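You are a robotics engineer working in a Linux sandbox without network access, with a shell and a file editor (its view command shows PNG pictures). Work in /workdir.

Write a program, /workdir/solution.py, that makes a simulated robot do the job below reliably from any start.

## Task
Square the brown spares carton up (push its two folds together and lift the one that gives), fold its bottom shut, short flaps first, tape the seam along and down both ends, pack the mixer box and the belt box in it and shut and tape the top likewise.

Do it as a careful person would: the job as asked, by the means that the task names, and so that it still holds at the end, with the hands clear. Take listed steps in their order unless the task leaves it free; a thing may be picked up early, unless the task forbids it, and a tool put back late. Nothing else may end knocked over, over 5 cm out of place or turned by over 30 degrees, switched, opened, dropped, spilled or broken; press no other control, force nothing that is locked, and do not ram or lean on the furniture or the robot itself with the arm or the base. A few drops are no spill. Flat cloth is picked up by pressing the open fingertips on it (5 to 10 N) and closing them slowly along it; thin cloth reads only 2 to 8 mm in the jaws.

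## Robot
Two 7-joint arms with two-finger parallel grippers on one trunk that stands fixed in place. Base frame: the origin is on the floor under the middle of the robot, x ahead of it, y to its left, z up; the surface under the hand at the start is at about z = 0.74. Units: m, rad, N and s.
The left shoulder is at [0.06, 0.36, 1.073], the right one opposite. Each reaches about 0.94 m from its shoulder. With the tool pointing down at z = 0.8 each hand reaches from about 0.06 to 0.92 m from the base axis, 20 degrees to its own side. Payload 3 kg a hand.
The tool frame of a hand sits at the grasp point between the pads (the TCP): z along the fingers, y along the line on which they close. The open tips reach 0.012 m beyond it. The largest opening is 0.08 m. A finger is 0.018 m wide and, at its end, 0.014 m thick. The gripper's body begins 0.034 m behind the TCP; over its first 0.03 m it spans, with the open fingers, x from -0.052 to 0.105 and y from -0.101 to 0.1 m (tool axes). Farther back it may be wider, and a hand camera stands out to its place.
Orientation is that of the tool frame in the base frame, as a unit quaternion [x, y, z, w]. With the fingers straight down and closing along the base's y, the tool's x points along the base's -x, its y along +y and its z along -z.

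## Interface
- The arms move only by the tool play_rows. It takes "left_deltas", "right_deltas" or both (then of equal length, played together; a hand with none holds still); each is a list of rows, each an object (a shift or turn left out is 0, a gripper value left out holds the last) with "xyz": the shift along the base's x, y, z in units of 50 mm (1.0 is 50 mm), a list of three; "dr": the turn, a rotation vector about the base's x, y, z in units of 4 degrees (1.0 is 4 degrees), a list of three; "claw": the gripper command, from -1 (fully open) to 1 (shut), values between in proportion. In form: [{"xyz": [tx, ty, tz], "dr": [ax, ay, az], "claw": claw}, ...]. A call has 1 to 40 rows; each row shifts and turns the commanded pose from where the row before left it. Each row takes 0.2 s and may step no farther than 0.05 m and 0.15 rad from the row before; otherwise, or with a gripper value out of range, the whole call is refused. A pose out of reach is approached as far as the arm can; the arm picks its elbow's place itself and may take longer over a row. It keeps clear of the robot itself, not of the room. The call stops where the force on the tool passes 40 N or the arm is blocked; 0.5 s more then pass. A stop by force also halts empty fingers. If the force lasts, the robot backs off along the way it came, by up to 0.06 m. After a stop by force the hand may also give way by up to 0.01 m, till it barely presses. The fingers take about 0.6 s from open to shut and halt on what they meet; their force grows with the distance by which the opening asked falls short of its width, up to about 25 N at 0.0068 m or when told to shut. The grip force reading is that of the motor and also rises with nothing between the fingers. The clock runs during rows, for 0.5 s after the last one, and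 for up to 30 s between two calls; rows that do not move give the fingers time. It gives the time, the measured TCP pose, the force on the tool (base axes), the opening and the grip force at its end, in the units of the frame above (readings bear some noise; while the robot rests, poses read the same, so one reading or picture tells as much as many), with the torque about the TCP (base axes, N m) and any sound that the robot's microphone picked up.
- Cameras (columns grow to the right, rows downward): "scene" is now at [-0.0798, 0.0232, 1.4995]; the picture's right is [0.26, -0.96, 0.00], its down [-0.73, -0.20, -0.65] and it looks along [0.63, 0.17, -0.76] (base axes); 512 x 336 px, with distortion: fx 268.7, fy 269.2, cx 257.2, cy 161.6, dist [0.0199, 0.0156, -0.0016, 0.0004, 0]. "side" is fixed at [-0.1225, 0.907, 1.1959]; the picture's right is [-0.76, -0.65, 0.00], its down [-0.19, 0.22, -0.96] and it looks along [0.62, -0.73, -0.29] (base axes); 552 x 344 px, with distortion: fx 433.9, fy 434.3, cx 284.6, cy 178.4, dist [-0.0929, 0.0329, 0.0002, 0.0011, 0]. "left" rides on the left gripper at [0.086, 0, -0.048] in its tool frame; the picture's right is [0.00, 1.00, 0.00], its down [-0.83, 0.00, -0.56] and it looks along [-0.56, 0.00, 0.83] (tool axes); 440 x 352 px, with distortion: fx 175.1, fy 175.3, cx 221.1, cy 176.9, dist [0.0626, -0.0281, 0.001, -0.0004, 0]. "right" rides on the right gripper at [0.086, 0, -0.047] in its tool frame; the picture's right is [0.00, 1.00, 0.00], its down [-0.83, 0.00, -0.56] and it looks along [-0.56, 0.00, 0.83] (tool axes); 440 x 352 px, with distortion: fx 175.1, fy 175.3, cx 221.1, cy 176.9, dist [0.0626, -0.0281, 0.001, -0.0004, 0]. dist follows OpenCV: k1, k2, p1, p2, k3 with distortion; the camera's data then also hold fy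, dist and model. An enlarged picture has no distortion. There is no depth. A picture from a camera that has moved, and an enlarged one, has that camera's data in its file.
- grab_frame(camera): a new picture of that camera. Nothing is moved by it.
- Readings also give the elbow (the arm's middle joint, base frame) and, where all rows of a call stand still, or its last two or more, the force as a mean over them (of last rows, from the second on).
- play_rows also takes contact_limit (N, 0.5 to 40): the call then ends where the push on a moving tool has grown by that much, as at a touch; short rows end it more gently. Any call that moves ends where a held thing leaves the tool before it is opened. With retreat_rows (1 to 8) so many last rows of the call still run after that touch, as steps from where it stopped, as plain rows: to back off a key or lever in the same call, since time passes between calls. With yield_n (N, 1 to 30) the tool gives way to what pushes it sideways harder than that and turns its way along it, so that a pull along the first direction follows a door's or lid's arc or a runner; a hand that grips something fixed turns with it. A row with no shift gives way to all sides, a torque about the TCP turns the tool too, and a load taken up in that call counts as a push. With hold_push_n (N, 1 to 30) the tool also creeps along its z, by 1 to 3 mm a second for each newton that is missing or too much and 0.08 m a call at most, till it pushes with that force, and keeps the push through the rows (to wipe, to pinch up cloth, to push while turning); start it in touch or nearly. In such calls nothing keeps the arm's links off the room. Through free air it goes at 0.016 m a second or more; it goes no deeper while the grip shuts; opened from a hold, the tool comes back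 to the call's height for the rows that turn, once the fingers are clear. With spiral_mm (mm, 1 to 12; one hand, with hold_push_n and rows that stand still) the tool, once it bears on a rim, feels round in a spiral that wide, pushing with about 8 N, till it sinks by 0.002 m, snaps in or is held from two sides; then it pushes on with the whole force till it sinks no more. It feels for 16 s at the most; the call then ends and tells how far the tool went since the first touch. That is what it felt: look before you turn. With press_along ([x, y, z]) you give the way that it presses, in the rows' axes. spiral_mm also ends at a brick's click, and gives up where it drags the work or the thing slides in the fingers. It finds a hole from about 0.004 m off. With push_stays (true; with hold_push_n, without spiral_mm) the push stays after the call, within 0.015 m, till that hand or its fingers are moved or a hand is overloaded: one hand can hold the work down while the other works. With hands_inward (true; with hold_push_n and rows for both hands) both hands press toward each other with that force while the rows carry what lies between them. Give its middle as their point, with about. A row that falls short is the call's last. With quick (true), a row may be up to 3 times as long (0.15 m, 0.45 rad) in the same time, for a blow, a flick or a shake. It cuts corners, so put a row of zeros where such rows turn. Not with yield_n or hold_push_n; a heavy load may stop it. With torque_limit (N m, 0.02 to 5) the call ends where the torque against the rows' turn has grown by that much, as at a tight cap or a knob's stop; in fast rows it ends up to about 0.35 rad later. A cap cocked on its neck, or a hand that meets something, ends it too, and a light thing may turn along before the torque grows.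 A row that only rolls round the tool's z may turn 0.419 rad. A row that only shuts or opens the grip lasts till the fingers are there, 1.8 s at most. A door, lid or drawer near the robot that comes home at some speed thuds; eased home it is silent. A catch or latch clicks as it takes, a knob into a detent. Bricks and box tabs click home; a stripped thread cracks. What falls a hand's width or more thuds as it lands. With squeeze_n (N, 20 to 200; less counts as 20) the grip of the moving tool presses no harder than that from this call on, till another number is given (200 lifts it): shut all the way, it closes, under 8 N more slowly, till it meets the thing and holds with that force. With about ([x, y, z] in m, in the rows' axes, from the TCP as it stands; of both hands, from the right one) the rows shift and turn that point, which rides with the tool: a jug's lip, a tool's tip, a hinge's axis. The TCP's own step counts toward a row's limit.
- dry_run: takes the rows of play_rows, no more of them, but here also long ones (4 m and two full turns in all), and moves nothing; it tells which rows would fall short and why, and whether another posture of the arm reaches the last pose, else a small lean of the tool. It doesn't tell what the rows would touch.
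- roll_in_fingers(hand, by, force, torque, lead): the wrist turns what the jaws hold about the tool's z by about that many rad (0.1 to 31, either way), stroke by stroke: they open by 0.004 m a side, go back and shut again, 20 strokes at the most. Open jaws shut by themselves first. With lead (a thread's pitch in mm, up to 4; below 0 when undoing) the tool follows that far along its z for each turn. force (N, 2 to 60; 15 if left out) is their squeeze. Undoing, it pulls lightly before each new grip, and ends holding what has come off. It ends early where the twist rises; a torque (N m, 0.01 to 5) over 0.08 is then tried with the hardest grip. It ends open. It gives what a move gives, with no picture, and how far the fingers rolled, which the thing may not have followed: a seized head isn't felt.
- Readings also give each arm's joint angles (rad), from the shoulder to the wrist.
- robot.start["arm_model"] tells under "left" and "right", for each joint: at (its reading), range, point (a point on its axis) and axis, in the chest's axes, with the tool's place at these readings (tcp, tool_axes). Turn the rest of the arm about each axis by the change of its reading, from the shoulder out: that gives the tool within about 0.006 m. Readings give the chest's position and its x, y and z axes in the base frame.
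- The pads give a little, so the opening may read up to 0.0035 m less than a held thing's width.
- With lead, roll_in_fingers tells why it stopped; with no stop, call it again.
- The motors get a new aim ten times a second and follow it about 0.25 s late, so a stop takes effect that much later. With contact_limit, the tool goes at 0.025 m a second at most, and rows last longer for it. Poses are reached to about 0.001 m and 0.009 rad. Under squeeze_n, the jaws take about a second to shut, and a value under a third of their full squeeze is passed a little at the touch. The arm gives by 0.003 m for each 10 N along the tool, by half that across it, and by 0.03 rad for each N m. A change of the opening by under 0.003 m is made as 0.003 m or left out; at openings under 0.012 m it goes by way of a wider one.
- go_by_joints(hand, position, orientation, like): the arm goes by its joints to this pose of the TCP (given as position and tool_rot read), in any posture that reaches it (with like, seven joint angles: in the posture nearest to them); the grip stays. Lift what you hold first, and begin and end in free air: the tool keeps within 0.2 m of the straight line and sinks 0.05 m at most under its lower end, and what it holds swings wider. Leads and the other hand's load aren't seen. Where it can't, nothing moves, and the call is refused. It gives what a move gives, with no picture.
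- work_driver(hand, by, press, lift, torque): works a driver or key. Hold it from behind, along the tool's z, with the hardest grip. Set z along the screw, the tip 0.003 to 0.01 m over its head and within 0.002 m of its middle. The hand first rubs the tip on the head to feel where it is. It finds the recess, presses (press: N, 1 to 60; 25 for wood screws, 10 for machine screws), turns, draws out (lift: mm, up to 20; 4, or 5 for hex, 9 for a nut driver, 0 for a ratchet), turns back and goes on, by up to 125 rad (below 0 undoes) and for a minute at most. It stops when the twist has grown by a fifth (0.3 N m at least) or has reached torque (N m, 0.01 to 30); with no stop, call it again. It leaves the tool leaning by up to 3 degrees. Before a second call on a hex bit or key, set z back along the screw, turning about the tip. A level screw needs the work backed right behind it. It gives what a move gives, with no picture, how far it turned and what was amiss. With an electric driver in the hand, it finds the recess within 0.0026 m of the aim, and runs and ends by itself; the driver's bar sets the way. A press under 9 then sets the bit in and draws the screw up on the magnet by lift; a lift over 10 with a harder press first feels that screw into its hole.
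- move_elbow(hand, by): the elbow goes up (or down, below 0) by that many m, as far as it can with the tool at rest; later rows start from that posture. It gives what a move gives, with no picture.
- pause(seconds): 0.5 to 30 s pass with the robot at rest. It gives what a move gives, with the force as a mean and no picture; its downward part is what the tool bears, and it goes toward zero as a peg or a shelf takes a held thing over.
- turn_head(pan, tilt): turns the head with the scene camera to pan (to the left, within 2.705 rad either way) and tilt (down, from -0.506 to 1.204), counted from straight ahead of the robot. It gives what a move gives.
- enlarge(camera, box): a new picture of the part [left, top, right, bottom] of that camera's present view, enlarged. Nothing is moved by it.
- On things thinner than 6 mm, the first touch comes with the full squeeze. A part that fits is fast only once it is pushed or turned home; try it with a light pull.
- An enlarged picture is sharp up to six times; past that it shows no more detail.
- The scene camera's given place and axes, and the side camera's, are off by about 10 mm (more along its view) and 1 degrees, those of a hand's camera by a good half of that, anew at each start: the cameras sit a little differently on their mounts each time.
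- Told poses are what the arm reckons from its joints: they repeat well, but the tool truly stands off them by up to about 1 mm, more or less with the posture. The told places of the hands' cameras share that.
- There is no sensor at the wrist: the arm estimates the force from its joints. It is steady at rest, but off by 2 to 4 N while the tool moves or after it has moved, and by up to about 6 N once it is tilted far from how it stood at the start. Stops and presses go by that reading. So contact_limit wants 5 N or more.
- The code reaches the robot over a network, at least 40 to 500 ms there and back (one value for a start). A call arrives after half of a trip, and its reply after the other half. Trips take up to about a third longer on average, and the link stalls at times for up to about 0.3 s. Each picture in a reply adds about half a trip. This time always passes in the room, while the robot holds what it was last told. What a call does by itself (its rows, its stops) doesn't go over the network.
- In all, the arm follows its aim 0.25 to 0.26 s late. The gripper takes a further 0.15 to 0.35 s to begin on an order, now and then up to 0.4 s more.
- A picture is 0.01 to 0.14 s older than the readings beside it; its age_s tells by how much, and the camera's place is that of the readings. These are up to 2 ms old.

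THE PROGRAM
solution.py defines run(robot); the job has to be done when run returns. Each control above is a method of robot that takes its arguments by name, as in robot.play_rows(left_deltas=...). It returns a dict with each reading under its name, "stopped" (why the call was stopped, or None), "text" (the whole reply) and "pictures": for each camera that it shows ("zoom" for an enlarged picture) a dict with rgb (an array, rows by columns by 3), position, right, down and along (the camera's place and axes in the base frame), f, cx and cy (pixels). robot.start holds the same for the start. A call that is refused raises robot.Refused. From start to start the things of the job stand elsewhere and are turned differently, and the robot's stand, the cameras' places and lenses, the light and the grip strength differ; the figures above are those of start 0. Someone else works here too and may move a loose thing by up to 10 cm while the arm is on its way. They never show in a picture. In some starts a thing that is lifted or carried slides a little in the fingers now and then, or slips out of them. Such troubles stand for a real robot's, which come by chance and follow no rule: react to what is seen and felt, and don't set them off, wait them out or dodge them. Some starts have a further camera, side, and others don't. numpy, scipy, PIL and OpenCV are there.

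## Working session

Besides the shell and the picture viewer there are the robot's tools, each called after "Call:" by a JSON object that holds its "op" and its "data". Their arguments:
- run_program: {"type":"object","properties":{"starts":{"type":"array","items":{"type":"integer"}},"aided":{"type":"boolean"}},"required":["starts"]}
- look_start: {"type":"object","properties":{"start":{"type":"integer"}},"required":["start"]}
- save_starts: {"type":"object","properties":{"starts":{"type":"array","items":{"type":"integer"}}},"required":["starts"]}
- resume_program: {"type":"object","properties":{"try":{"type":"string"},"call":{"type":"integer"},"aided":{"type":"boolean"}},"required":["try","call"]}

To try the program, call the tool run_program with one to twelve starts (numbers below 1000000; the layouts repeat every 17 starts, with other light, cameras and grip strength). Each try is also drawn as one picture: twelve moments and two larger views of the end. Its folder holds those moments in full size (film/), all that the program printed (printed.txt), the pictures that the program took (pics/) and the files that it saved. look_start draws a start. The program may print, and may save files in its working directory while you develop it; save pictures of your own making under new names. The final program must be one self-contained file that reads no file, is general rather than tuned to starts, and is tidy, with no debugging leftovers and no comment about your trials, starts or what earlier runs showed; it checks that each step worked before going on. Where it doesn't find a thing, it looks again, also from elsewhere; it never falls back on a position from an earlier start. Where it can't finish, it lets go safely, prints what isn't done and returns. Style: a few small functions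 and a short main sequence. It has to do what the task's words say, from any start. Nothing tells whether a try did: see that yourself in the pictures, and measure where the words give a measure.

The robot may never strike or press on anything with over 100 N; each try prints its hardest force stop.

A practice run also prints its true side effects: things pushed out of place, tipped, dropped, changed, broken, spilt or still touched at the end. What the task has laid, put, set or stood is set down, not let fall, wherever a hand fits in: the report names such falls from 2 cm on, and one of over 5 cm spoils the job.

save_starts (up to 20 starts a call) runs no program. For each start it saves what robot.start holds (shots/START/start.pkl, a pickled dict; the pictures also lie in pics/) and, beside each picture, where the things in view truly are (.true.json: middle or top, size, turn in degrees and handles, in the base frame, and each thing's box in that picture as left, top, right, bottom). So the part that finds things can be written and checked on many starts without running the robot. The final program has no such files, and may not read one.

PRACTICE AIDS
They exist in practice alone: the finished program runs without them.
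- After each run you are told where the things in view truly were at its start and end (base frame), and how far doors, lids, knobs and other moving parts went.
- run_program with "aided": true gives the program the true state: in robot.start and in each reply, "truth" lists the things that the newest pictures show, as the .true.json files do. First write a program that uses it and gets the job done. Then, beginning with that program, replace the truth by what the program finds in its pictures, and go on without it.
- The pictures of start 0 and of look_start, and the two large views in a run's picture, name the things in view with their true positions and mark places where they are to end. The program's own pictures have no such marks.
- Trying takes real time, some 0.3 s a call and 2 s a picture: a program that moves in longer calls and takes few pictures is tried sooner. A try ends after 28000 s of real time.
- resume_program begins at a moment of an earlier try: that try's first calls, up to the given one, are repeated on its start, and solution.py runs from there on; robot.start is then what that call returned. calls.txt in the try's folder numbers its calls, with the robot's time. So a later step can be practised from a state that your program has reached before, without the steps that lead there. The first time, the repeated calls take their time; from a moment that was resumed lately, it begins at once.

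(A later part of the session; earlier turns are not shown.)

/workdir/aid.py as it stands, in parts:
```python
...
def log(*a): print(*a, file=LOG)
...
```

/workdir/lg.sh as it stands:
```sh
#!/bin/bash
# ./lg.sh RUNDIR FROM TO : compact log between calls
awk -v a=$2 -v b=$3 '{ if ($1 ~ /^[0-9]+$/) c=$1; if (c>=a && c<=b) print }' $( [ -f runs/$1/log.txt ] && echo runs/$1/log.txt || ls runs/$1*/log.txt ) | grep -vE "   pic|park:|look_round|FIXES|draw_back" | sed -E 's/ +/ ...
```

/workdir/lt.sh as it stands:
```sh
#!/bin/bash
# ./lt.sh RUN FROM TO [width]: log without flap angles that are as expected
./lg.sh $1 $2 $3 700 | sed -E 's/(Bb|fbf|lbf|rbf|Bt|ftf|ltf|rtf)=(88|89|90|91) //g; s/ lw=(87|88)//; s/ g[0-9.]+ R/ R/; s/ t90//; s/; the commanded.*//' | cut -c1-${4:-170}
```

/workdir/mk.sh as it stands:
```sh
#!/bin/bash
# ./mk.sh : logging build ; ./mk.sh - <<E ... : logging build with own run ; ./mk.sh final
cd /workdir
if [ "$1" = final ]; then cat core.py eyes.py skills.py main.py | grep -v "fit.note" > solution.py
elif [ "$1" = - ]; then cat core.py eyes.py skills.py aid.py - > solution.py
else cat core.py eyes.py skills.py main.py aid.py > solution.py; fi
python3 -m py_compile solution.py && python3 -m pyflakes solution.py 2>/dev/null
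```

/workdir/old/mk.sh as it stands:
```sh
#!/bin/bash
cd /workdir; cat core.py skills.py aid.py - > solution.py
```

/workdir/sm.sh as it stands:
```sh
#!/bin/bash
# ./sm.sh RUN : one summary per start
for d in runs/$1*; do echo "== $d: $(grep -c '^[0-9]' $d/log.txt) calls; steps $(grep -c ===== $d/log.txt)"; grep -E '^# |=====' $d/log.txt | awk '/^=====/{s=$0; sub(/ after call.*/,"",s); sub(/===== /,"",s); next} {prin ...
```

Call:
{"op": "resume_program", "data": {"try": "069_start58", "call": 133, "aided": true}}

```text
start 58: the program ran to its end; ended at 521 s after 78 calls; force stops 0; side effects: none; picture: runs/070_start58/film.png
truly, at the start (base frame, m): brown spares carton middle [0.531, -0.117, 0.742], turned -73.0 degrees; mixer box middle [0.404, 0.101, 0.759], turned -134.0 degrees; brown spares carton inside top [0.488, -0.13, 0.818], turned -73.0 degrees; belt box middle [0.589, 0.101, 0.757], turned 107.0 degrees; brown spares carton back wall middle [0.575, -0.26, 0.751], turned to 178.0 degrees (shut 90.0, open 0.0); brown spares carton back bottom flap middle [0.49, -0.286, 0.751], turned to 0.0 degrees (shut 90.0, open 0.0); brown spares carton right wall middle [0.586, -0.294, 0.744], turned to 2.0 degrees (shut 90.0, open 0.0); brown spares carton back top flap middle [0.66, -0.234, 0.751], turned to 0.0 degrees (shut 90.0, open 0.0); brown spares carton right bottom flap middle [0.505, -0.319, 0.744], turned to -0.0 degrees (shut 90.0, open 0.0); brown spares carton front bottom flap middle [0.446, -0.143, 0.742], turned to 0.0 degrees (shut 90.0, open 0.0); brown spares carton left wall middle [0.521, -0.083, 0.748], turned to 2.0 degrees (shut 90.0, open 0.0); brown spares carton front top flap middle [0.616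, -0.09, 0.742], turned to 0.0 degrees (shut 90.0, open 0.0); brown spares carton left bottom flap middle [0.44, -0.108, 0.748], turned to 0.0 degrees (shut 90.0, open 0.0); brown spares carton left top flap middle [0.602, -0.058, 0.748], turned to 0.0 degrees (shut 90.0, open 0.0); leaflet middle [0.895, -0.226, 0.873], turned -104.0 degrees; red tape gun middle [0.5, -0.583, 0.769], turned 20.0 degrees
truly, at the end (base frame, m): brown spares carton middle [0.581, -0.181, 0.866], turned 22.0 degrees; mixer box middle [0.401, 0.242, 0.759], turned -90.0 degrees; brown spares carton inside top [0.552, -0.109, 0.911], turned 22.0 degrees; belt box middle [0.581, 0.244, 0.757], turned 90.0 degrees; brown spares carton front bottom flap middle [0.567, -0.145, 0.917], turned to 90.2 degrees (shut 90.0, open 0.0); red tape gun middle [0.502, -0.581, 0.769], turned 20.0 degrees; brown spares carton left bottom flap middle [0.487, -0.137, 0.913], turned to 90.0 degrees (shut 90.0, open 0.0); brown spares carton back wall middle [0.529, -0.036, 0.866], turned to 92.6 degrees (shut 90.0, open 0.0); brown spares carton back bottom flap middle [0.544, -0.071, 0.917], turned to 90.3 degrees (shut 90.0, open 0.0); brown spares carton left wall middle [0.451, -0.15, 0.866], turned to 87.4 degrees (shut 90.0, open 0.0); brown spares carton right bottom flap middle [0.623, -0.079, 0.913], turned to 90.8 degrees (shut 90.0, open 0.0); brown spares carton right wall middle [0.659, -0.066, 0.866], turned to 87.4 degrees (shut 90.0, open 0.0); brown spares carton front top flap middle [0.581, -0.18, 0.778], turned to 1.3 degrees (shut 90.0, open 0.0); brown spares carton back top flap middle [0.529, -0.036, 0.778], turned to 0.0 degrees (shut 90.0, open 0.0); brown spares carton left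 top flap middle [0.451, -0.15, 0.782], turned to -0.0 degrees (shut 90.0, open 0.0)
truly, parts that move: brown spares carton back wall turns from 90 (shut) to 0 (open) degrees: 178 at the start, 45.2 to 178 on the way, 92.6 at the end; brown spares carton back bottom flap turns from 90 (shut) to 0 (open) degrees: 0 at the start, -2 to 90.3 on the way, 90.3 at the end; brown spares carton right wall turns from 90 (shut) to 0 (open) degrees: 2 at the start, 2 to 134.8 on the way, 87.4 at the end; brown spares carton back top flap turns from 90 (shut) to 0 (open) degrees: 0 at the start, -0.1 to 0.8 on the way, 0 at the end; brown spares carton right bottom flap turns from 90 (shut) to 0 (open) degrees: -0 at the start, -0 to 152.6 on the way, 90.8 at the end; brown spares carton front bottom flap turns from 90 (shut) to 0 (open) degrees: 0 at the start, 0 to 90.3 on the way, 90.2 at the end; brown spares carton left wall turns from 90 (shut) to 0 (open) degrees: 2 at the start, 2 to 134.8 on the way, 87.4 at the end; brown spares carton front top flap turns from 90 (shut) to 0 (open) degrees: 0 at the start, 0 to 1.4 on the way, 1.3 at the end
```

```bash
cd /workdir; ./lt.sh 070 30 75 170 | grep -v let_go
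```

```text
30 pick:521 t396 R[.466 -.612 .842] F[-1 2 0] g80.0 | Bb=52 fbf=53 [.58, -.18, .866] y22 
 fit tape gun r OK [.42 -.631] 20.5 [] (191, .92, .021, 10599, .47) err(2.1 -.7 .5)
32 pick:523 t400 R[.471 -.61 .768] F[-2 4 -1] g80.0 | Bb=52 fbf=53 [.58, -.18, .866] y22 
33 grip:156 t402 R[.471 -.61 .769] F[-1 4 -1] g22.1 | GUN h[57 1 0] sag.0 tw-.6 Bb=52 fbf=53 [.58, -.18, .866] y22 
 handle slope -.2 depth -10.1 grip 23
35 tape_seam:883 t406 R[.471 -.61 1.001] F[-1 1 -6] g22.1 | GUN h[57 0 0] sag.8 tw.2 Bb=52 fbf=53 [.58, -.18, .866] y22 
36 tape_seam:884 t413 R[.63 -.076 1.199] F[1 1 -6] g22.1 | GUN h[56 1 -1] sag.5 tw-.5 Bb=52 fbf=53 [.58, -.18, .866] y22 
 handle slope .4 depth -11.5 grip 23
 fit carton s OK [.554 -.109] 21.5 [2 88 88 63 62] (228, .97, .004, 31785, .47) err(-1.4 -1.4 -.5)
39 run_tape:855 t417 R[.713 -.042 1.119] F[0 0 -6] g22.1 | GUN h[57 0 -1] sag.8 tw-.4 Bb=52 fbf=53 [.58, -.18, .866] y22 
40 run_tape:856 t420 L[.496 -.132 .988] F[0 -1 3] g64.5 | GUN h[57 0 0] sag1.1 tw.3 Bb=52 fbf=53 [.58, -.18, .866] y22 
41 run_tape:857 t423 L[.497 -.133 .932] F[0 2 13] g63.1 | GUN h[57 0 0] sag1.1 tw.4 [.58, -.18, .866] y22 
42 roll:807 t425 R[.713 -.041 1.051] F[3 0 -6] g22.1 | GUN h[57 1 0] sag.7 tw-.4 [.58, -.18, .866] y22 
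43 roll:809 t428 R[.697 -.048 1.061] F[3 2 -5] g22.9 rip, rip | GUN h[56 -3 0] sag.9 tw3.0 [.58, -.18, .867] y22 
44 run_tape:859 t431 R[.694 -.05 1.095] F[3 2 -6] g23.2 rip | GUN h[56 -4 0] sag.5 tw4.0 [.579, -.18, .867] y22 
45 run_tape:860 t435 R[.686 -.053 1.107] F[2 0 -6] g21.9 | GUN h[55 0 -1] sag1.4 tw-.6 [.58, -.18, .866] y22 
46 feel_top:827 t437 R[.682 -.054 1.106] F[2 2 4] g21.9 rip | GUN h[55 0 0] sag.7 tw.0 [.58, -.18, .866] y22 
47 run_tape:862 t439 R[.663 -.062 1.106] F[1 0 2] g21.9 rip | GUN h[55 0 -1] sag1.4 tw-.3 [.58, -.18, .866] y22 
48 run_tape:864 t443 L[.549 -.04 .944] F[-1 1 -2] g64.5 | GUN h[55 0 -1] sag1.4 tw-.3 [.58, -.18, .866] y22 
49 run_tape:865 t446 L[.548 -.04 .933] F[0 2 12] g64.3 | GUN h[55 0 -1] sag.9 tw-.5 [.58, -.18, .866] y22 
50 run_tape:866 t453 R[.48 -.135 1.106] F[-4 -1 -1] g22.1 rip, rip, rip, rip, rip | GUN h[55 0 0] sag.9 tw-.7 [.58, -.181, .866] y22 
51 run_tape:868 t459 R[.346 -.188 1.075] F[-1 0 -5] g21.9 | GUN h[55 0 -1] sag1.2 tw-.4 [.58, -.181, .866] y22 
52 roll:807 t461 R[.282 -.215 1.003] F[0 -1 -6] g21.9 | GUN h[55 -1 -1] sag1.0 tw.2 [.58, -.181, .866] y22 
53 roll:809 t465 R[.296 -.208 .972] F[-5 -1 -5] g22.5 rip, rip | GUN h[56 1 -1] sag1.1 tw-2.4 [.581, -.181, .866] y22 
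54 cut:836 t468 R[.331 -.195 1.016] F[-3 -1 -7] g22.6 | GUN h[55 2 0] sag.7 tw-2.2 [.581, -.181, .866] y22 
55 cut:839 t470 R[.344 -.191 1.026] F[-2 0 -8] g22.6 | GUN h[56 2 -1] sag1.0 tw-2.6 [.581, -.181, .866] y22 
56 cut:839 t472 R[.351 -.188 1.032] F[-4 -2 -8] g22.6 snap | GUN h[56 2 0] sag.3 tw-2.4 [.581, -.181, .866] y22 
57 leave:848 t474 R[.326 -.197 1.032] F[1 1 -6] g22.6 | GUN h[55 3 -1] sag1.0 tw-3.0 [.581, -.181, .866] y22 
58 leave:849 t477 R[.537 -.113 1.21 ] F[0 -1 -8] g21.9 | GUN h[55 0 0] sag.7 tw.2 [.581, -.181, .866] y22 
62 put_back:170 t488 R[.471 -.611 .808] F[-1 0 -3] g22.1 | GUN h[55 0 -3] sag2.7 tw-.0 [.581, -.181, .866] y22 
63 set_down:163 t490 R[.472 -.611 .769] F[-1 0 -2] g22.1 | GUN h[55 0 -1] sag.6 tw-.0 [.581, -.181, .866] y22 STOP in row 2 (right hand): the force on the tool changed by
64 set_down:166 t492 R[.471 -.611 .769] F[0 2 -2] g74.7 | [.581, -.181, .866] y22 
```

```bash
cd /workdir; ./mk.sh; cat > marks.sh <<'E'
#!/bin/bash
for d in runs/$1*; do echo "${d#runs/} g$(grep -m1 'handle slope' $d/log.txt | sed 's/.*grip //') roll$(grep -c ' roll:' $d/log.txt): $(grep -E 'mark' $d/log.txt | sed -E "s/.*mark \['scene', 'left', 'right'\] tape/T/; s/.*mark \['scene'\] tape/N/; s/.*mark \['left'\] tape/F/; s/.*mark .*(teal|purple)/\1/" | tr '\n' ' ')"; done
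E
chmod +x marks.sh
```

```text
(no output)
```

Call:
{"op": "run_program", "data": {"starts": [59,60,61,62,63,64,65,66,67], "aided": true}}

```text
start 59: the program ran to its end; ended at 857 s after 395 calls; force stops 0; side effects: none; picture: runs/071_start59/film.png
truly, at the start (base frame, m): brown spares carton middle [0.65, 0.036, 0.742], turned -68.0 degrees; mixer box middle [0.525, 0.243, 0.759], turned 154.0 degrees; brown spares carton inside top [0.609, 0.019, 0.818], turned -68.0 degrees; belt box middle [0.713, 0.261, 0.757], turned -93.0 degrees; brown spares carton back bottom flap middle [0.625, -0.137, 0.751], turned to 0.0 degrees (shut 90.0, open 0.0); brown spares carton right bottom flap middle [0.642, -0.168, 0.744], turned to -0.0 degrees (shut 90.0, open 0.0); brown spares carton back wall middle [0.707, -0.103, 0.751], turned to 178.0 degrees (shut 90.0, open 0.0); brown spares carton right wall middle [0.721, -0.135, 0.744], turned to 2.0 degrees (shut 90.0, open 0.0); brown spares carton front bottom flap middle [0.568, 0.002, 0.742], turned to 0.0 degrees (shut 90.0, open 0.0); brown spares carton left bottom flap middle [0.558, 0.036, 0.748], turned to 0.0 degrees (shut 90.0, open 0.0); brown spares carton back top flap middle [0.789, -0.069, 0.751], turned to 0.0 degrees (shut 90.0, open 0.0); brown spares carton right top flap middle [0.799, -0.103, 0.744], turned to -0.0 degrees (shut 90.0, open 0.0); brown spares carton left wall middle [0.637, 0.068, 0.748], turned to 2.0 degrees (shut 90.0, open 0.0); brown spares carton front top flap middle [0.732, 0.07, 0.742], turned to 0.0 degrees (shut 90.0, open 0.0); brown spares carton left top flap middle [0.715, 0.101, 0.748], turned to 0.0 degrees (shut 90.0,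 open 0.0); red tape gun middle [0.656, -0.404, 0.769], turned -13.0 degrees
truly, at the end (base frame, m): brown spares carton middle [0.587, -0.179, 0.792], turned -157.0 degrees; mixer box middle [0.556, -0.108, 0.762], turned 112.0 degrees; brown spares carton inside top [0.558, -0.108, 0.748], turned -157.0 degrees; belt box middle [0.554, -0.109, 0.798], turned -67.0 degrees; red tape gun middle [0.658, -0.405, 0.769], turned -13.0 degrees; brown spares carton front top flap middle [0.573, -0.144, 0.843], turned to 90.3 degrees (shut 90.0, open 0.0); brown spares carton right top flap middle [0.486, -0.137, 0.839], turned to 90.0 degrees (shut 90.0, open 0.0); brown spares carton back top flap middle [0.537, -0.075, 0.843], turned to 90.3 degrees (shut 90.0, open 0.0); brown spares carton back wall middle [0.522, -0.04, 0.792], turned to 92.5 degrees (shut 90.0, open 0.0); brown spares carton right wall middle [0.452, -0.153, 0.792], turned to 87.5 degrees (shut 90.0, open 0.0); brown spares carton left top flap middle [0.623, -0.082, 0.839], turned to 90.1 degrees (shut 90.0, open 0.0)
truly, parts that move: brown spares carton back bottom flap turns from 90 (shut) to 0 (open) degrees: 0 at the start, -2 to 90.3 on the way, 90 at the end; brown spares carton right bottom flap turns from 90 (shut) to 0 (open) degrees: -0 at the start, -0 to 151.1 on the way, 89.7 at the end; brown spares carton back wall turns from 90 (shut) to 0 (open) degrees: 178 at the start, 45 to 178 on the way, 92.5 at the end; brown spares carton right wall turns from 90 (shut) to 0 (open) degrees: 2 at the start, 2 to 135 on the way, 87.5 at the end; brown spares carton front bottom flap turns from 90 (shut) to 0 (open) degrees: 0 at the start, 0 to 90.3 on the way, 90 at the end; brown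 spares carton left bottom flap turns from 90 (shut) to 0 (open) degrees: 0 at the start, 0 to 153.2 on the way, 89.7 at the end; brown spares carton back top flap turns from 90 (shut) to 0 (open) degrees: 0 at the start, -106.3 to 90.3 on the way, 90.3 at the end; brown spares carton right top flap turns from 90 (shut) to 0 (open) degrees: -0 at the start, -0 to 151.3 on the way, 90 at the end
Trouble: stopped in row 4 (right hand): the held thing left the tool; the commanded pose is now the measured one
The carton is packed, shut and taped.

start 60: the program ran to its end; ended at 933 s after 405 calls; force stops 0; side effects: none; picture: runs/071_start60/film.png
truly, at the start (base frame, m): brown spares carton middle [0.428, -0.067, 0.742], turned -80.0 degrees; mixer box middle [0.647, 0.173, 0.759], turned 5.0 degrees; brown spares carton inside top [0.384, -0.075, 0.818], turned -80.0 degrees; belt box middle [0.475, 0.134, 0.757], turned 120.0 degrees; brown spares carton back top flap middle [0.542, -0.199, 0.751], turned to 0.0 degrees (shut 90.0, open 0.0); brown spares carton right top flap middle [0.544, -0.234, 0.744], turned to -0.0 degrees (shut 90.0, open 0.0); brown spares carton back wall middle [0.454, -0.215, 0.751], turned to 178.0 degrees (shut 90.0, open 0.0); brown spares carton right wall middle [0.461, -0.249, 0.744], turned to 2.0 degrees (shut 90.0, open 0.0); red tape gun middle [0.521, -0.449, 0.769], turned 34.0 degrees; brown spares carton right bottom flap middle [0.377, -0.264, 0.744], turned to -0.0 degrees (shut 90.0, open 0.0); brown spares carton back bottom flap middle [0.367, -0.23, 0.751], turned to 0.0 degrees (shut 90.0, open 0.0); invoice binder middle [0.94, 0.43, 0.865], turned -90.0 degrees; brown spares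 carton front top flap middle [0.516, -0.051, 0.742], turned to 0.0 degrees (shut 90.0, open 0.0); brown spares carton left top flap middle [0.506, -0.018, 0.748], turned to 0.0 degrees (shut 90.0, open 0.0); brown spares carton left wall middle [0.422, -0.032, 0.748], turned to 2.0 degrees (shut 90.0, open 0.0); brown spares carton front bottom flap middle [0.341, -0.083, 0.742], turned to 0.0 degrees (shut 90.0, open 0.0)
truly, at the end (base frame, m): brown spares carton middle [0.578, -0.179, 0.792], turned -157.0 degrees; mixer box middle [0.544, -0.108, 0.762], turned -67.0 degrees; brown spares carton inside top [0.548, -0.108, 0.748], turned -157.0 degrees; belt box middle [0.545, -0.108, 0.798], turned 113.0 degrees; red tape gun middle [0.523, -0.444, 0.769], turned 35.0 degrees; brown spares carton front top flap middle [0.563, -0.144, 0.843], turned to 90.3 degrees (shut 90.0, open 0.0); brown spares carton right top flap middle [0.476, -0.137, 0.839], turned to 90.7 degrees (shut 90.0, open 0.0); brown spares carton back top flap middle [0.526, -0.075, 0.843], turned to 90.3 degrees (shut 90.0, open 0.0); brown spares carton back wall middle [0.511, -0.04, 0.792], turned to 92.5 degrees (shut 90.0, open 0.0); brown spares carton right wall middle [0.442, -0.153, 0.792], turned to 87.5 degrees (shut 90.0, open 0.0); brown spares carton left top flap middle [0.613, -0.082, 0.839], turned to 90.0 degrees (shut 90.0, open 0.0)
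truly, parts that move: brown spares carton back top flap turns from 90 (shut) to 0 (open) degrees: 0 at the start, -105 to 90.3 on the way, 90.3 at the end; brown spares carton right top flap turns from 90 (shut) to 0 (open) degrees: -0 at the start, -0 to 153 on the way, 90.7 at the end; brown spares carton back wall turns from 90 (shut) to 0 (open) degrees: 178 at the start, 45.1 to 178 on the way, 92.5 at the end; brown spares carton right wall turns from 90 (shut) to 0 (open) degrees: 2 at the start, 2 to 134.9 on the way, 87.5 at the end; brown spares carton right bottom flap turns from 90 (shut) to 0 (open) degrees: -0 at the start, -0 to 153.1 on the way, 89.7 at the end; brown spares carton back bottom flap turns from 90 (shut) to 0 (open) degrees: 0 at the start, -2 to 90.3 on the way, 90 at the end; brown spares carton front top flap turns from 90 (shut) to 0 (open) degrees: 0 at the start, -105.7 to 90.3 on the way, 90.3 at the end; brown spares carton left top flap turns from 90 (shut) to 0 (open) degrees: 0 at the start, -2.7 to 151.6 on the way, 90 at the end
Trouble: the belt box is not where it was
The carton is packed, shut and taped.

start 61: the program ran to its end; ended at 841 s after 381 calls; force stops 0; side effects: none; picture: runs/071_start61/film.png
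truly, at the start (base frame, m): brown spares carton middle [0.548, -0.145, 0.742], turned -88.0 degrees; mixer box middle [0.528, 0.219, 0.759], turned -85.0 degrees; brown spares carton inside top [0.503, -0.146, 0.818], turned -88.0 degrees; belt box middle [0.662, 0.083, 0.757], turned -141.0 degrees; brown spares carton back wall middle [0.552, -0.295, 0.751], turned to 178.0 degrees (shut 90.0, open 0.0); brown spares carton back bottom flap middle [0.463, -0.297, 0.751], turned to 0.0 degrees (shut 90.0, open 0.0); brown spares carton right wall middle [0.553, -0.33, 0.744], turned to 2.0 degrees (shut 90.0, open 0.0); brown spares carton right bottom flap middle [0.468, -0.332, 0.744], turned to -0.0 degrees (shut 90.0, open 0.0); brown spares carton back top flap middle [0.641, -0.292, 0.751], turned to 0.0 degrees (shut 90.0, open 0.0); brown spares carton right top flap middle [0.638, -0.327, 0.744], turned to -0.0 degrees (shut 90.0, open 0.0); brown spares carton front bottom flap middle [0.459, -0.147, 0.742], turned to 0.0 degrees (shut 90.0, open 0.0); brown spares carton left wall middle [0.547, -0.11, 0.748], turned to 2.0 degrees (shut 90.0, open 0.0); brown spares carton left bottom flap middle [0.462, -0.112, 0.748], turned to 0.0 degrees (shut 90.0, open 0.0); brown spares carton front top flap middle [0.637, -0.142, 0.742], turned to 0.0 degrees (shut 90.0, open 0.0); brown spares carton left top flap middle [0.632, -0.107, 0.748], turned to 0.0 degrees (shut 90.0, open 0.0); red tape gun middle [0.636, -0.518, 0.769], turned 35.0 degrees
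truly, at the end (base frame, m): brown spares carton middle [0.588, -0.179, 0.792], turned -157.0 degrees; mixer box middle [0.555, -0.107, 0.762], turned -68.0 degrees; brown spares carton inside top [0.558, -0.108, 0.748], turned -157.0 degrees; belt box middle [0.555, -0.107, 0.798], turned -67.0 degrees; red tape gun middle [0.635, -0.518, 0.769], turned 35.0 degrees; brown spares carton front top flap middle [0.573, -0.143, 0.843], turned to 90.3 degrees (shut 90.0, open 0.0); brown spares carton right top flap middle [0.486, -0.137, 0.839], turned to 90.1 degrees (shut 90.0, open 0.0); brown spares carton back top flap middle [0.537, -0.075, 0.843], turned to 90.3 degrees (shut 90.0, open 0.0); brown spares carton back wall middle [0.522, -0.04, 0.792], turned to 92.5 degrees (shut 90.0, open 0.0); brown spares carton right wall middle [0.452, -0.153, 0.792], turned to 87.5 degrees (shut 90.0, open 0.0); brown spares carton left top flap middle [0.623, -0.082, 0.839], turned to 90.3 degrees (shut 90.0, open 0.0)
truly, parts that move: brown spares carton back wall turns from 90 (shut) to 0 (open) degrees: 178 at the start, 45.2 to 178 on the way, 92.5 at the end; brown spares carton back bottom flap turns from 90 (shut) to 0 (open) degrees: 0 at the start, -2 to 90.3 on the way, 90 at the end; brown spares carton right wall turns from 90 (shut) to 0 (open) degrees: 2 at the start, 2 to 134.8 on the way, 87.5 at the end; brown spares carton right bottom flap turns from 90 (shut) to 0 (open) degrees: -0 at the start, -0 to 152.3 on the way, 89.7 at the end; brown spares carton back top flap turns from 90 (shut) to 0 (open) degrees: 0 at the start, -106 to 90.3 on the way, 90.3 at the end; brown spares carton right top flap turns from 90 (shut) to 0 (open) degrees: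 -0 at the start, -0 to 152 on the way, 90.1 at the end; brown spares carton front bottom flap turns from 90 (shut) to 0 (open) degrees: 0 at the start, 0 to 90.3 on the way, 90 at the end; brown spares carton left wall turns from 90 (shut) to 0 (open) degrees: 2 at the start, 2 to 134.8 on the way, 87.5 at the end
The carton is packed, shut and taped.

start 62: the program ran to its end; ended at 799 s after 384 calls; force stops 0; side effects: none; picture: runs/071_start62/film.png
truly, at the start (base frame, m): brown spares carton middle [0.356, -0.053, 0.742], turned -78.0 degrees; mixer box middle [0.477, 0.204, 0.759], turned 45.0 degrees; brown spares carton inside top [0.312, -0.062, 0.818], turned -78.0 degrees; belt box middle [0.535, 0.068, 0.757], turned 44.0 degrees; brown spares carton back top flap middle [0.473, -0.183, 0.751], turned to 0.0 degrees (shut 90.0, open 0.0); brown spares carton back wall middle [0.386, -0.2, 0.751], turned to 178.0 degrees (shut 90.0, open 0.0); brown spares carton left top flap middle [0.432, -0.002, 0.748], turned to 0.0 degrees (shut 90.0, open 0.0); brown spares carton front top flap middle [0.443, -0.036, 0.742], turned to 0.0 degrees (shut 90.0, open 0.0); brown spares carton back bottom flap middle [0.299, -0.218, 0.751], turned to 0.0 degrees (shut 90.0, open 0.0); brown spares carton left wall middle [0.349, -0.019, 0.748], turned to 2.0 degrees (shut 90.0, open 0.0); red tape gun middle [0.572, -0.541, 0.769], turned 19.0 degrees; brown spares carton left bottom flap middle [0.266, -0.036, 0.748], turned to 0.0 degrees (shut 90.0, open 0.0); invoice binder middle [0.89, 0.33, 0.865], turned -90.0 degrees; leaflet middle [0.876, -0.18, 0.873], turned -74.0 degrees; brown spares carton front bottom flap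 middle [0.269, -0.071, 0.742], turned to 0.0 degrees (shut 90.0, open 0.0)
truly, at the end (base frame, m): brown spares carton middle [0.477, -0.185, 0.792], turned 168.0 degrees; mixer box middle [0.49, -0.109, 0.763], turned 78.0 degrees; brown spares carton inside top [0.493, -0.11, 0.748], turned 168.0 degrees; belt box middle [0.64, 0.243, 0.757], turned 90.0 degrees; brown spares carton front top flap middle [0.47, -0.218, 0.862], turned to -60.8 degrees (shut 90.0, open 0.0); brown spares carton back top flap middle [0.509, -0.002, 0.862], turned to -60.1 degrees (shut 90.0, open 0.0); red tape gun middle [0.575, -0.54, 0.769], turned 18.0 degrees; brown spares carton left top flap middle [0.599, -0.133, 0.877], turned to 0.2 degrees (shut 90.0, open 0.0); brown spares carton back wall middle [0.502, -0.034, 0.792], turned to 92.5 degrees (shut 90.0, open 0.0); brown spares carton right top flap middle [0.38, -0.087, 0.877], turned to 0.0 degrees (shut 90.0, open 0.0); brown spares carton left wall middle [0.599, -0.133, 0.792], turned to 87.5 degrees (shut 90.0, open 0.0)
truly, parts that move: brown spares carton back top flap turns from 90 (shut) to 0 (open) degrees: 0 at the start, -105.6 to 1 on the way, -60.1 at the end; brown spares carton back wall turns from 90 (shut) to 0 (open) degrees: 178 at the start, 45 to 178 on the way, 92.5 at the end; brown spares carton left top flap turns from 90 (shut) to 0 (open) degrees: 0 at the start, -2.2 to 0.7 on the way, 0.2 at the end; brown spares carton front top flap turns from 90 (shut) to 0 (open) degrees: 0 at the start, -106.9 to 1.6 on the way, -60.8 at the end; brown spares carton back bottom flap turns from 90 (shut) to 0 (open) degrees: 0 at the start, -2 to 90.3 on the way, 90.1 at the end; brown spares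 carton left wall turns from 90 (shut) to 0 (open) degrees: 2 at the start, 2 to 135 on the way, 87.5 at the end; brown spares carton left bottom flap turns from 90 (shut) to 0 (open) degrees: 0 at the start, 0 to 152.5 on the way, 89.9 at the end; brown spares carton front bottom flap turns from 90 (shut) to 0 (open) degrees: 0 at the start, 0 to 90.3 on the way, 90.2 at the end
Trouble: the belt box is not where it was
Trouble: the belt box is not where it was
Trouble: the belt box is not where it was
Trouble: the belt box is not where it was
Trouble: the belt box is not where it was
Trouble: the belt box is not where it was
Not done (it keeps failing): pack the belt box; fold the top's short flaps; fold the top's long flaps; tape the top.

start 63: the program ran to its end; ended at 893 s after 391 calls; force stops 0; side effects: none; picture: runs/071_start63/film.png
truly, at the start (base frame, m): brown spares carton middle [0.531, -0.146, 0.742], turned -90.0 degrees; mixer box middle [0.371, 0.059, 0.759], turned 103.0 degrees; brown spares carton inside top [0.487, -0.146, 0.818], turned -90.0 degrees; belt box middle [0.551, 0.077, 0.757], turned 134.0 degrees; brown spares carton back wall middle [0.53, -0.296, 0.751], turned to 178.0 degrees (shut 90.0, open 0.0); brown spares carton right wall middle [0.53, -0.331, 0.744], turned to 2.0 degrees (shut 90.0, open 0.0); brown spares carton back bottom flap middle [0.441, -0.295, 0.751], turned to 0.0 degrees (shut 90.0, open 0.0); brown spares carton back top flap middle [0.619, -0.297, 0.751], turned to 0.0 degrees (shut 90.0, open 0.0); brown spares carton right bottom flap middle [0.445, -0.33, 0.744], turned to -0.0 degrees (shut 90.0, open 0.0); brown spares carton right top flap middle [0.615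, -0.332, 0.744], turned to -0.0 degrees (shut 90.0, open 0.0); red tape gun middle [0.583, -0.531, 0.769], turned 6.0 degrees; brown spares carton front bottom flap middle [0.443, -0.145, 0.742], turned to 0.0 degrees (shut 90.0, open 0.0); brown spares carton front top flap middle [0.62, -0.147, 0.742], turned to 0.0 degrees (shut 90.0, open 0.0); brown spares carton left wall middle [0.532, -0.111, 0.748], turned to 2.0 degrees (shut 90.0, open 0.0); brown spares carton left bottom flap middle [0.447, -0.11, 0.748], turned to 0.0 degrees (shut 90.0, open 0.0); brown spares carton left top flap middle [0.617, -0.112, 0.748], turned to 0.0 degrees (shut 90.0, open 0.0)
truly, at the end (base frame, m): brown spares carton middle [0.583, -0.18, 0.792], turned -157.0 degrees; mixer box middle [0.55, -0.109, 0.762], turned 112.0 degrees; brown spares carton inside top [0.553, -0.11, 0.748], turned -157.0 degrees; belt box middle [0.55, -0.108, 0.798], turned 112.0 degrees; red tape gun middle [0.585, -0.531, 0.769], turned 6.0 degrees; brown spares carton front top flap middle [0.568, -0.145, 0.843], turned to 90.3 degrees (shut 90.0, open 0.0); brown spares carton right top flap middle [0.482, -0.138, 0.839], turned to 90.0 degrees (shut 90.0, open 0.0); brown spares carton back top flap middle [0.533, -0.076, 0.843], turned to 90.3 degrees (shut 90.0, open 0.0); brown spares carton back wall middle [0.518, -0.041, 0.792], turned to 92.5 degrees (shut 90.0, open 0.0); brown spares carton right wall middle [0.447, -0.154, 0.792], turned to 87.5 degrees (shut 90.0, open 0.0); brown spares carton left top flap middle [0.619, -0.084, 0.839], turned to 90.0 degrees (shut 90.0, open 0.0)
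truly, parts that move: brown spares carton back wall turns from 90 (shut) to 0 (open) degrees: 178 at the start, 45.5 to 178 on the way, 92.5 at the end; brown spares carton right wall turns from 90 (shut) to 0 (open) degrees: 2 at the start, 2 to 134.5 on the way, 87.5 at the end; brown spares carton back bottom flap turns from 90 (shut) to 0 (open) degrees: 0 at the start, -2 to 90.3 on the way, 90 at the end; brown spares carton back top flap turns from 90 (shut) to 0 (open) degrees: 0 at the start, -105.8 to 90.3 on the way, 90.3 at the end; brown spares carton right bottom flap turns from 90 (shut) to 0 (open) degrees: -0 at the start, -0 to 152.8 on the way, 89.7 at the end; brown spares carton right top flap turns from 90 (shut) to 0 (open) degrees: -0 at the start, -0 to 151.5 on the way, 90 at the end; brown spares carton front bottom flap turns from 90 (shut) to 0 (open) degrees: 0 at the start, 0 to 90.3 on the way, 90 at the end; brown spares carton front top flap turns from 90 (shut) to 0 (open) degrees: 0 at the start, -106.2 to 90.3 on the way, 90.3 at the end
The carton is packed, shut and taped.

start 64: the program ran to its end; ended at 1145 s after 485 calls; force stops 0; side effects: none; picture: runs/071_start64/film.png
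truly, at the start (base frame, m): brown spares carton middle [0.599, -0.154, 0.742], turned -80.0 degrees; mixer box middle [0.665, 0.068, 0.759], turned -23.0 degrees; brown spares carton inside top [0.555, -0.161, 0.818], turned -80.0 degrees; belt box middle [0.795, -0.121, 0.757], turned -169.0 degrees; brown spares carton back bottom flap middle [0.537, -0.317, 0.751], turned to 0.0 degrees (shut 90.0, open 0.0); brown spares carton right bottom flap middle [0.547, -0.351, 0.744], turned to -0.0 degrees (shut 90.0, open 0.0); brown spares carton back wall middle [0.624, -0.302, 0.751], turned to 178.0 degrees (shut 90.0, open 0.0); brown spares carton left wall middle [0.593, -0.119, 0.748], turned to 2.0 degrees (shut 90.0, open 0.0); brown spares carton right wall middle [0.63, -0.336, 0.744], turned to 2.0 degrees (shut 90.0, open 0.0); brown spares carton left top flap middle [0.677, -0.105, 0.748], turned to 0.0 degrees (shut 90.0, open 0.0); brown spares carton left bottom flap middle [0.509, -0.134, 0.748], turned to 0.0 degrees (shut 90.0, open 0.0); brown spares carton front bottom flap middle [0.511, -0.169, 0.742], turned to 0.0 degrees (shut 90.0, open 0.0); brown spares carton back top flap middle [0.712, -0.287, 0.751], turned to 0.0 degrees (shut 90.0, open 0.0); brown spares carton right top flap middle [0.714, -0.322, 0.744], turned to -0.0 degrees (shut 90.0, open 0.0); brown spares carton front top flap middle [0.687, -0.139, 0.742], turned to 0.0 degrees (shut 90.0, open 0.0); red tape gun middle [0.692, -0.549, 0.769], turned 9.0 degrees
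truly, at the end (base frame, m): brown spares carton middle [0.585, -0.179, 0.792], turned -157.0 degrees; mixer box middle [0.555, -0.109, 0.762], turned -67.0 degrees; brown spares carton inside top [0.555, -0.108, 0.748], turned -157.0 degrees; belt box middle [0.555, -0.108, 0.798], turned -67.0 degrees; brown spares carton front top flap middle [0.57, -0.143, 0.843], turned to 90.3 degrees (shut 90.0, open 0.0); brown spares carton right top flap middle [0.484, -0.136, 0.839], turned to 90.0 degrees (shut 90.0, open 0.0); brown spares carton back top flap middle [0.534, -0.075, 0.843], turned to 90.3 degrees (shut 90.0, open 0.0); red tape gun middle [0.696, -0.551, 0.769], turned 8.0 degrees; brown spares carton back wall middle [0.519, -0.039, 0.792], turned to 92.5 degrees (shut 90.0, open 0.0); brown spares carton right wall middle [0.449, -0.152, 0.792], turned to 87.5 degrees (shut 90.0, open 0.0); brown spares carton left top flap middle [0.621, -0.082, 0.839], turned to 90.0 degrees (shut 90.0, open 0.0)
truly, parts that move: brown spares carton back bottom flap turns from 90 (shut) to 0 (open) degrees: 0 at the start, -2 to 90.3 on the way, 90 at the end; brown spares carton right bottom flap turns from 90 (shut) to 0 (open) degrees: -0 at the start, -0 to 150.8 on the way, 89.7 at the end; brown spares carton back wall turns from 90 (shut) to 0 (open) degrees: 178 at the start, 45 to 178 on the way, 92.5 at the end; brown spares carton left wall turns from 90 (shut) to 0 (open) degrees: 2 at the start, 2 to 135 on the way, 87.5 at the end; brown spares carton right wall turns from 90 (shut) to 0 (open) degrees: 2 at the start, 2 to 135 on the way, 87.5 at the end; brown spares carton left top flap turns from 90 (shut) to 0 (open) degrees: 0 at the start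, -3.8 to 149.4 on the way, 90 at the end; brown spares carton left bottom flap turns from 90 (shut) to 0 (open) degrees: 0 at the start, 0 to 152.8 on the way, 89.7 at the end; brown spares carton front bottom flap turns from 90 (shut) to 0 (open) degrees: 0 at the start, 0 to 90.3 on the way, 90 at the end
Trouble: the belt box is not where it was
Trouble: the belt box is not where it was
Trouble: the belt box is not where it was
Trouble: the belt box is not where it was
Trouble: stopped in row 9 (right hand): the held thing left the tool; the commanded pose is now the measured one
The carton is packed, shut and taped.

start 65: the program ran to its end; ended at 909 s after 412 calls; force stops 0; side effects: none; picture: runs/071_start65/film.png
truly, at the start (base frame, m): mixer box middle [0.304, 0.115, 0.759], turned -85.0 degrees; brown spares carton inside top [0.33, -0.117, 0.818], turned -94.0 degrees; belt box middle [0.557, 0.059, 0.757], turned 164.0 degrees; red tape gun middle [0.486, -0.48, 0.769], turned 23.0 degrees; brown spares carton back top flap middle [0.453, -0.275, 0.751], turned to 0.0 degrees (shut 90.0, open 0.0); brown spares carton back wall middle [0.365, -0.269, 0.751], turned to 178.0 degrees (shut 90.0, open 0.0); brown spares carton front top flap middle [0.463, -0.125, 0.742], turned to 0.0 degrees (shut 90.0, open 0.0); invoice binder middle [0.89, 0.33, 0.865], turned -90.0 degrees; brown spares carton left top flap middle [0.461, -0.09, 0.748], turned to 0.0 degrees (shut 90.0, open 0.0); brown spares carton back bottom flap middle [0.276, -0.263, 0.751], turned to 0.0 degrees (shut 90.0, open 0.0); leaflet middle [0.845, -0.136, 0.873], turned -87.0 degrees; brown spares carton left wall middle [0.377, -0.085, 0.748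], turned to 2.0 degrees (shut 90.0, open 0.0)
truly, at the end (base frame, m): brown spares carton middle [0.583, -0.179, 0.792], turned -157.0 degrees; mixer box middle [0.55, -0.107, 0.762], turned -67.0 degrees; brown spares carton inside top [0.553, -0.108, 0.748], turned -157.0 degrees; belt box middle [0.549, -0.107, 0.798], turned 113.0 degrees; red tape gun middle [0.488, -0.48, 0.769], turned 21.0 degrees; brown spares carton front top flap middle [0.568, -0.144, 0.843], turned to 90.3 degrees (shut 90.0, open 0.0); brown spares carton right top flap middle [0.481, -0.137, 0.839], turned to 90.0 degrees (shut 90.0, open 0.0); brown spares carton back top flap middle [0.532, -0.075, 0.843], turned to 90.3 degrees (shut 90.0, open 0.0); brown spares carton back wall middle [0.517, -0.04, 0.792], turned to 92.5 degrees (shut 90.0, open 0.0); brown spares carton right wall middle [0.447, -0.153, 0.792], turned to 87.5 degrees (shut 90.0, open 0.0); brown spares carton left top flap middle [0.618, -0.082, 0.839], turned to 90.5 degrees (shut 90.0, open 0.0)
truly, parts that move: brown spares carton back top flap turns from 90 (shut) to 0 (open) degrees: 0 at the start, -106.3 to 90.3 on the way, 90.3 at the end; brown spares carton back wall turns from 90 (shut) to 0 (open) degrees: 178 at the start, 45 to 178 on the way, 92.5 at the end; brown spares carton front top flap turns from 90 (shut) to 0 (open) degrees: 0 at the start, -106.5 to 90.3 on the way, 90.3 at the end; brown spares carton left top flap turns from 90 (shut) to 0 (open) degrees: 0 at the start, -2.8 to 152.8 on the way, 90.5 at the end; brown spares carton back bottom flap turns from 90 (shut) to 0 (open) degrees: 0 at the start, -2 to 90.3 on the way, 90 at the end; brown spares carton left wall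 turns from 90 (shut) to 0 (open) degrees: 2 at the start, 2 to 135 on the way, 87.5 at the end; brown spares carton left bottom flap turns from 90 (shut) to 0 (open) degrees: 0 at the start, 0 to 152.6 on the way, 89.7 at the end; brown spares carton front bottom flap turns from 90 (shut) to 0 (open) degrees: 0 at the start, 0 to 90.3 on the way, 90 at the end
Trouble: the mixer box is not where it was
The carton is packed, shut and taped.

start 66: the program ran to its end; ended at 824 s after 381 calls; force stops 0; side effects: none; picture: runs/071_start66/film.png
truly, at the start (base frame, m): mixer box middle [0.491, 0.149, 0.759], turned -90.0 degrees; brown spares carton inside top [0.615, -0.052, 0.818], turned -115.0 degrees; belt box middle [0.634, 0.227, 0.757], turned 101.0 degrees; brown spares carton back bottom flap middle [0.511, -0.169, 0.751], turned to 0.0 degrees (shut 90.0, open 0.0); brown spares carton back wall middle [0.591, -0.207, 0.751], turned to 178.0 degrees (shut 90.0, open 0.0); brown spares carton front bottom flap middle [0.575, -0.033, 0.742], turned to 0.0 degrees (shut 90.0, open 0.0); brown spares carton left bottom flap middle [0.593, -0.003, 0.748], turned to 0.0 degrees (shut 90.0, open 0.0); brown spares carton back top flap middle [0.671, -0.245, 0.751], turned to 0.0 degrees (shut 90.0, open 0.0); brown spares carton left wall middle [0.67, -0.04, 0.748], turned to 2.0 degrees (shut 90.0, open 0.0); brown spares carton front top flap middle [0.735, -0.109, 0.742], turned to 0.0 degrees (shut 90.0, open 0.0); brown spares carton left top flap middle [0.747, -0.076, 0.748], turned to 0.0 degrees (shut 90.0, open 0.0); red tape gun middle [0.579, -0.526, 0.769], turned 26.0 degrees
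truly, at the end (base frame, m): brown spares carton middle [0.586, -0.181, 0.792], turned -160.0 degrees; mixer box middle [0.556, -0.109, 0.762], turned -71.0 degrees; brown spares carton inside top [0.56, -0.109, 0.748], turned -160.0 degrees; belt box middle [0.557, -0.108, 0.798], turned 109.0 degrees; red tape gun middle [0.577, -0.527, 0.769], turned 26.0 degrees; brown spares carton front top flap middle [0.573, -0.146, 0.843], turned to 90.3 degrees (shut 90.0, open 0.0); brown spares carton right top flap middle [0.487, -0.134, 0.838], turned to 91.3 degrees (shut 90.0, open 0.0); brown spares carton back top flap middle [0.541, -0.075, 0.843], turned to 90.3 degrees (shut 90.0, open 0.0); brown spares carton back wall middle [0.528, -0.039, 0.792], turned to 92.5 degrees (shut 90.0, open 0.0); brown spares carton right wall middle [0.452, -0.148, 0.792], turned to 87.5 degrees (shut 90.0, open 0.0); brown spares carton left top flap middle [0.627, -0.087, 0.839], turned to 90.1 degrees (shut 90.0, open 0.0)
truly, parts that move: brown spares carton back bottom flap turns from 90 (shut) to 0 (open) degrees: 0 at the start, -2 to 90.3 on the way, 90 at the end; brown spares carton back wall turns from 90 (shut) to 0 (open) degrees: 178 at the start, 45 to 178 on the way, 92.5 at the end; brown spares carton front bottom flap turns from 90 (shut) to 0 (open) degrees: 0 at the start, 0 to 90.3 on the way, 90 at the end; brown spares carton left bottom flap turns from 90 (shut) to 0 (open) degrees: 0 at the start, 0 to 152.5 on the way, 89.7 at the end; brown spares carton back top flap turns from 90 (shut) to 0 (open) degrees: 0 at the start, -105.9 to 90.3 on the way, 90.3 at the end; brown spares carton left wall turns from 90 (shut) to 0 (open) degrees: 2 at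 the start, 2 to 135 on the way, 87.5 at the end; brown spares carton front top flap turns from 90 (shut) to 0 (open) degrees: 0 at the start, -105.2 to 90.3 on the way, 90.3 at the end; brown spares carton left top flap turns from 90 (shut) to 0 (open) degrees: 0 at the start, -2.7 to 152 on the way, 90.1 at the end
The carton is packed, shut and taped.

start 67: the program ran to its end; ended at 1028 s after 526 calls; force stops 2, the hardest at 40 N; side effects: none; picture: runs/071_start67/film.png
truly, at the start (base frame, m): brown spares carton middle [0.428, -0.118, 0.742], turned -111.0 degrees; mixer box middle [0.328, 0.16, 0.759], turned -162.0 degrees; brown spares carton inside top [0.387, -0.102, 0.818], turned -111.0 degrees; belt box middle [0.546, 0.086, 0.757], turned -157.0 degrees; brown spares carton back top flap middle [0.458, -0.29, 0.751], turned to 0.0 degrees (shut 90.0, open 0.0); brown spares carton back wall middle [0.375, -0.258, 0.751], turned to 178.0 degrees (shut 90.0, open 0.0); brown spares carton front top flap middle [0.511, -0.149, 0.742], turned to 0.0 degrees (shut 90.0, open 0.0); red tape gun middle [0.408, -0.504, 0.769], turned 22.0 degrees; brown spares carton left top flap middle [0.52, -0.115, 0.748], turned to 0.0 degrees (shut 90.0, open 0.0); invoice binder middle [0.84, 0.33, 0.865], turned -90.0 degrees; brown spares carton back bottom flap middle [0.292, -0.227, 0.751], turned to 0.0 degrees (shut 90.0, open 0.0); brown spares carton left wall middle [0.441, -0.085, 0.748], turned to 2.0 degrees (shut 90.0, open 0.0); brown spares carton front bottom flap middle [0.345, -0.086, 0.742], turned to 0.0 degrees (shut 90.0, open 0.0); brown spares carton left bottom flap middle [0.361, -0.055, 0.748],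 turned to 0.0 degrees (shut 90.0, open 0.0)
truly, at the end (base frame, m): brown spares carton middle [0.578, -0.178, 0.792], turned -158.0 degrees; mixer box middle [0.547, -0.107, 0.762], turned 112.0 degrees; brown spares carton inside top [0.55, -0.107, 0.748], turned -158.0 degrees; belt box middle [0.546, -0.108, 0.798], turned -68.0 degrees; red tape gun middle [0.411, -0.504, 0.769], turned 24.0 degrees; brown spares carton front top flap middle [0.564, -0.143, 0.843], turned to 90.3 degrees (shut 90.0, open 0.0); brown spares carton right top flap middle [0.478, -0.135, 0.839], turned to 90.0 degrees (shut 90.0, open 0.0); brown spares carton back top flap middle [0.529, -0.074, 0.843], turned to 90.3 degrees (shut 90.0, open 0.0); brown spares carton back wall middle [0.515, -0.038, 0.792], turned to 92.5 degrees (shut 90.0, open 0.0); invoice binder middle [0.84, 0.33, 0.865], turned -90.0 degrees; brown spares carton right wall middle [0.443, -0.15, 0.792], turned to 87.5 degrees (shut 90.0, open 0.0); brown spares carton left top flap middle [0.616, -0.082, 0.838], turned to 91.5 degrees (shut 90.0, open 0.0)
truly, parts that move: brown spares carton back top flap turns from 90 (shut) to 0 (open) degrees: 0 at the start, -104.6 to 90.3 on the way, 90.3 at the end; brown spares carton back wall turns from 90 (shut) to 0 (open) degrees: 178 at the start, 45 to 178 on the way, 92.5 at the end; brown spares carton front top flap turns from 90 (shut) to 0 (open) degrees: 0 at the start, -106.2 to 90.4 on the way, 90.3 at the end; brown spares carton left top flap turns from 90 (shut) to 0 (open) degrees: 0 at the start, -3.2 to 154.4 on the way, 91.5 at the end; brown spares carton back bottom flap turns from 90 (shut) to 0 (open) degrees: 0 at the start,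 -2 to 90.3 on the way, 90 at the end; brown spares carton left wall turns from 90 (shut) to 0 (open) degrees: 2 at the start, 2 to 135 on the way, 87.5 at the end; brown spares carton front bottom flap turns from 90 (shut) to 0 (open) degrees: 0 at the start, 0 to 90.3 on the way, 90 at the end; brown spares carton left bottom flap turns from 90 (shut) to 0 (open) degrees: 0 at the start, 0 to 152.1 on the way, 89.7 at the end
Trouble: the belt box is not where it was
Trouble: stopped in row 3 (right hand): the force on the tool passed its limit at 40 N (the readings are from after the stop); the commanded pose is now the measured one
Trouble: stopped in row 12 (right hand): the force on the tool passed its limit at 40 N (the readings are from after the stop); the commanded pose is now the measured one
Trouble: the fingers met the tape gun
Trouble: the fingers met the mixer box
Cut short: stopped in row 23 (right hand): the held thing left the tool; the commanded pose is now the measured one
The carton is packed, shut and taped.
```

```bash
cd /workdir; ./sm.sh 071 10; ./marks.sh 071
```

```text
== runs/071_start59: 395 calls; steps 13
  [tape the top] # 327 Trouble: stopped in row 4 (right hand): the held thing left the tool; the commanded pose is now the measured one
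  [tape the top] # 395 The carton is packed, shut and taped.
== runs/071_start60: 405 calls; steps 13
  [] # 39 Trouble: the belt box is not where it was
  [tape the top] # 405 The carton is packed, shut and taped.
== runs/071_start61: 381 calls; steps 13
  [tape the top] # 381 The carton is packed, shut and taped.
== runs/071_start62: 384 calls; steps 10
  [pack the belt box] # 266 Trouble: the belt box is not where it was
  [pack the belt box] # 285 Trouble: the belt box is not where it was
  [pack the belt box] # 304 Trouble: the belt box is not where it was
  [pack the belt box] # 323 Trouble: the belt box is not where it was
  [pack the belt box] # 342 Trouble: the belt box is not where it was
  [pack the belt box] # 361 Trouble: the belt box is not where it was
  [pack the belt box] # 384 Not done (it keeps failing): pack the belt box; fold the top's short flaps; fold the top's long flaps; tape the top.
== runs/071_start63: 391 calls; steps 13
  [tape the top] # 391 The carton is packed, shut and taped.
== runs/071_start64: 485 calls; steps 13
  [] # 40 Trouble: the belt box is not where it was
  [] # 54 Trouble: the belt box is not where it was
  [] # 68 Trouble: the belt box is not where it was
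  [] # 76 Trouble: the belt box is not where it was
  [tape the top] # 418 Trouble: stopped in row 9 (right hand): the held thing left the tool; the commanded pose is now the measured one
  [tape the top] # 485 The carton is packed, shut and taped.
== runs/071_start65: 412 calls; steps 13
  [pack the mixer box] # 256 Trouble: the mixer box is not where it was
  [tape the top] # 412 The carton is packed, shut and taped.
== runs/071_start66: 381 calls; steps 13
  [tape the top] # 381 The carton is packed, shut and taped.
== runs/071_start67: 526 calls; steps 13
  [] # 40 Trouble: the belt box is not where it was
  [] # 65 Trouble: stopped in row 3 (right hand): the force on the tool passed its limit at 40 N (the readings are from after the stop); the commanded pose
  [] # 102 Trouble: stopped in row 12 (right hand): the force on the tool passed its limit at 40 N (the readings are from after the stop); the commanded po
  [tape the bottom] # 241 Trouble: the fingers met the tape gun
  [pack the mixer box] # 364 Trouble: the fingers met the mixer box
  [tape the top] # 501 Cut short: stopped in row 23 (right hand): the held thing left the tool; the commanded pose is now the measured one
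  [tape the top] # 526 The carton is packed, shut and taped.
071_start59 g26 roll8: T 1.0 N 1.0 F 1.0 teal 0.16 purple 0.38 T 1.0 N 1.0 F 1.0 
071_start60 g23 roll8: T 1.0 N 1.0 F 1.0 teal 0.18 purple 0.42 T 1.0 N 1.0 F 1.0 
071_start61 g24 roll8: T 1.0 N 1.0 F 1.0 teal 0.14 purple 0.37 T 1.0 N 1.0 F 1.0 
071_start62 g32 roll4: T 1.0 N 1.0 F 1.0 teal 0.18 purple 0.0 purple 0.0 purple 0.0 purple 0.0 purple 0.0 purple 0.0 
071_start63 g33 roll8: T 1.0 N 1.0 F 1.0 teal 0.14 purple 0.38 T 1.0 N 1.0 F 1.0 
071_start64 g26 roll8: T 1.0 N 1.0 F 1.0 teal 0.14 purple 0.32 T 1.0 N 1.0 F 1.0 
071_start65 g31 roll8: T 1.0 N 1.0 F 1.0 teal 0.0 teal 0.16 purple 0.41 T 1.0 N 1.0 F 1.0 
071_start66 g34 roll8: T 1.0 N 1.0 F 1.0 teal 0.17 purple 0.38 T 1.0 N 1.0 F 1.0 
071_start67 g28 roll8: T 1.0 N 1.0 F 1.0 teal 0.0 teal 0.13 purple 0.35 T 1.0 N 1.0 F 1.0 
```

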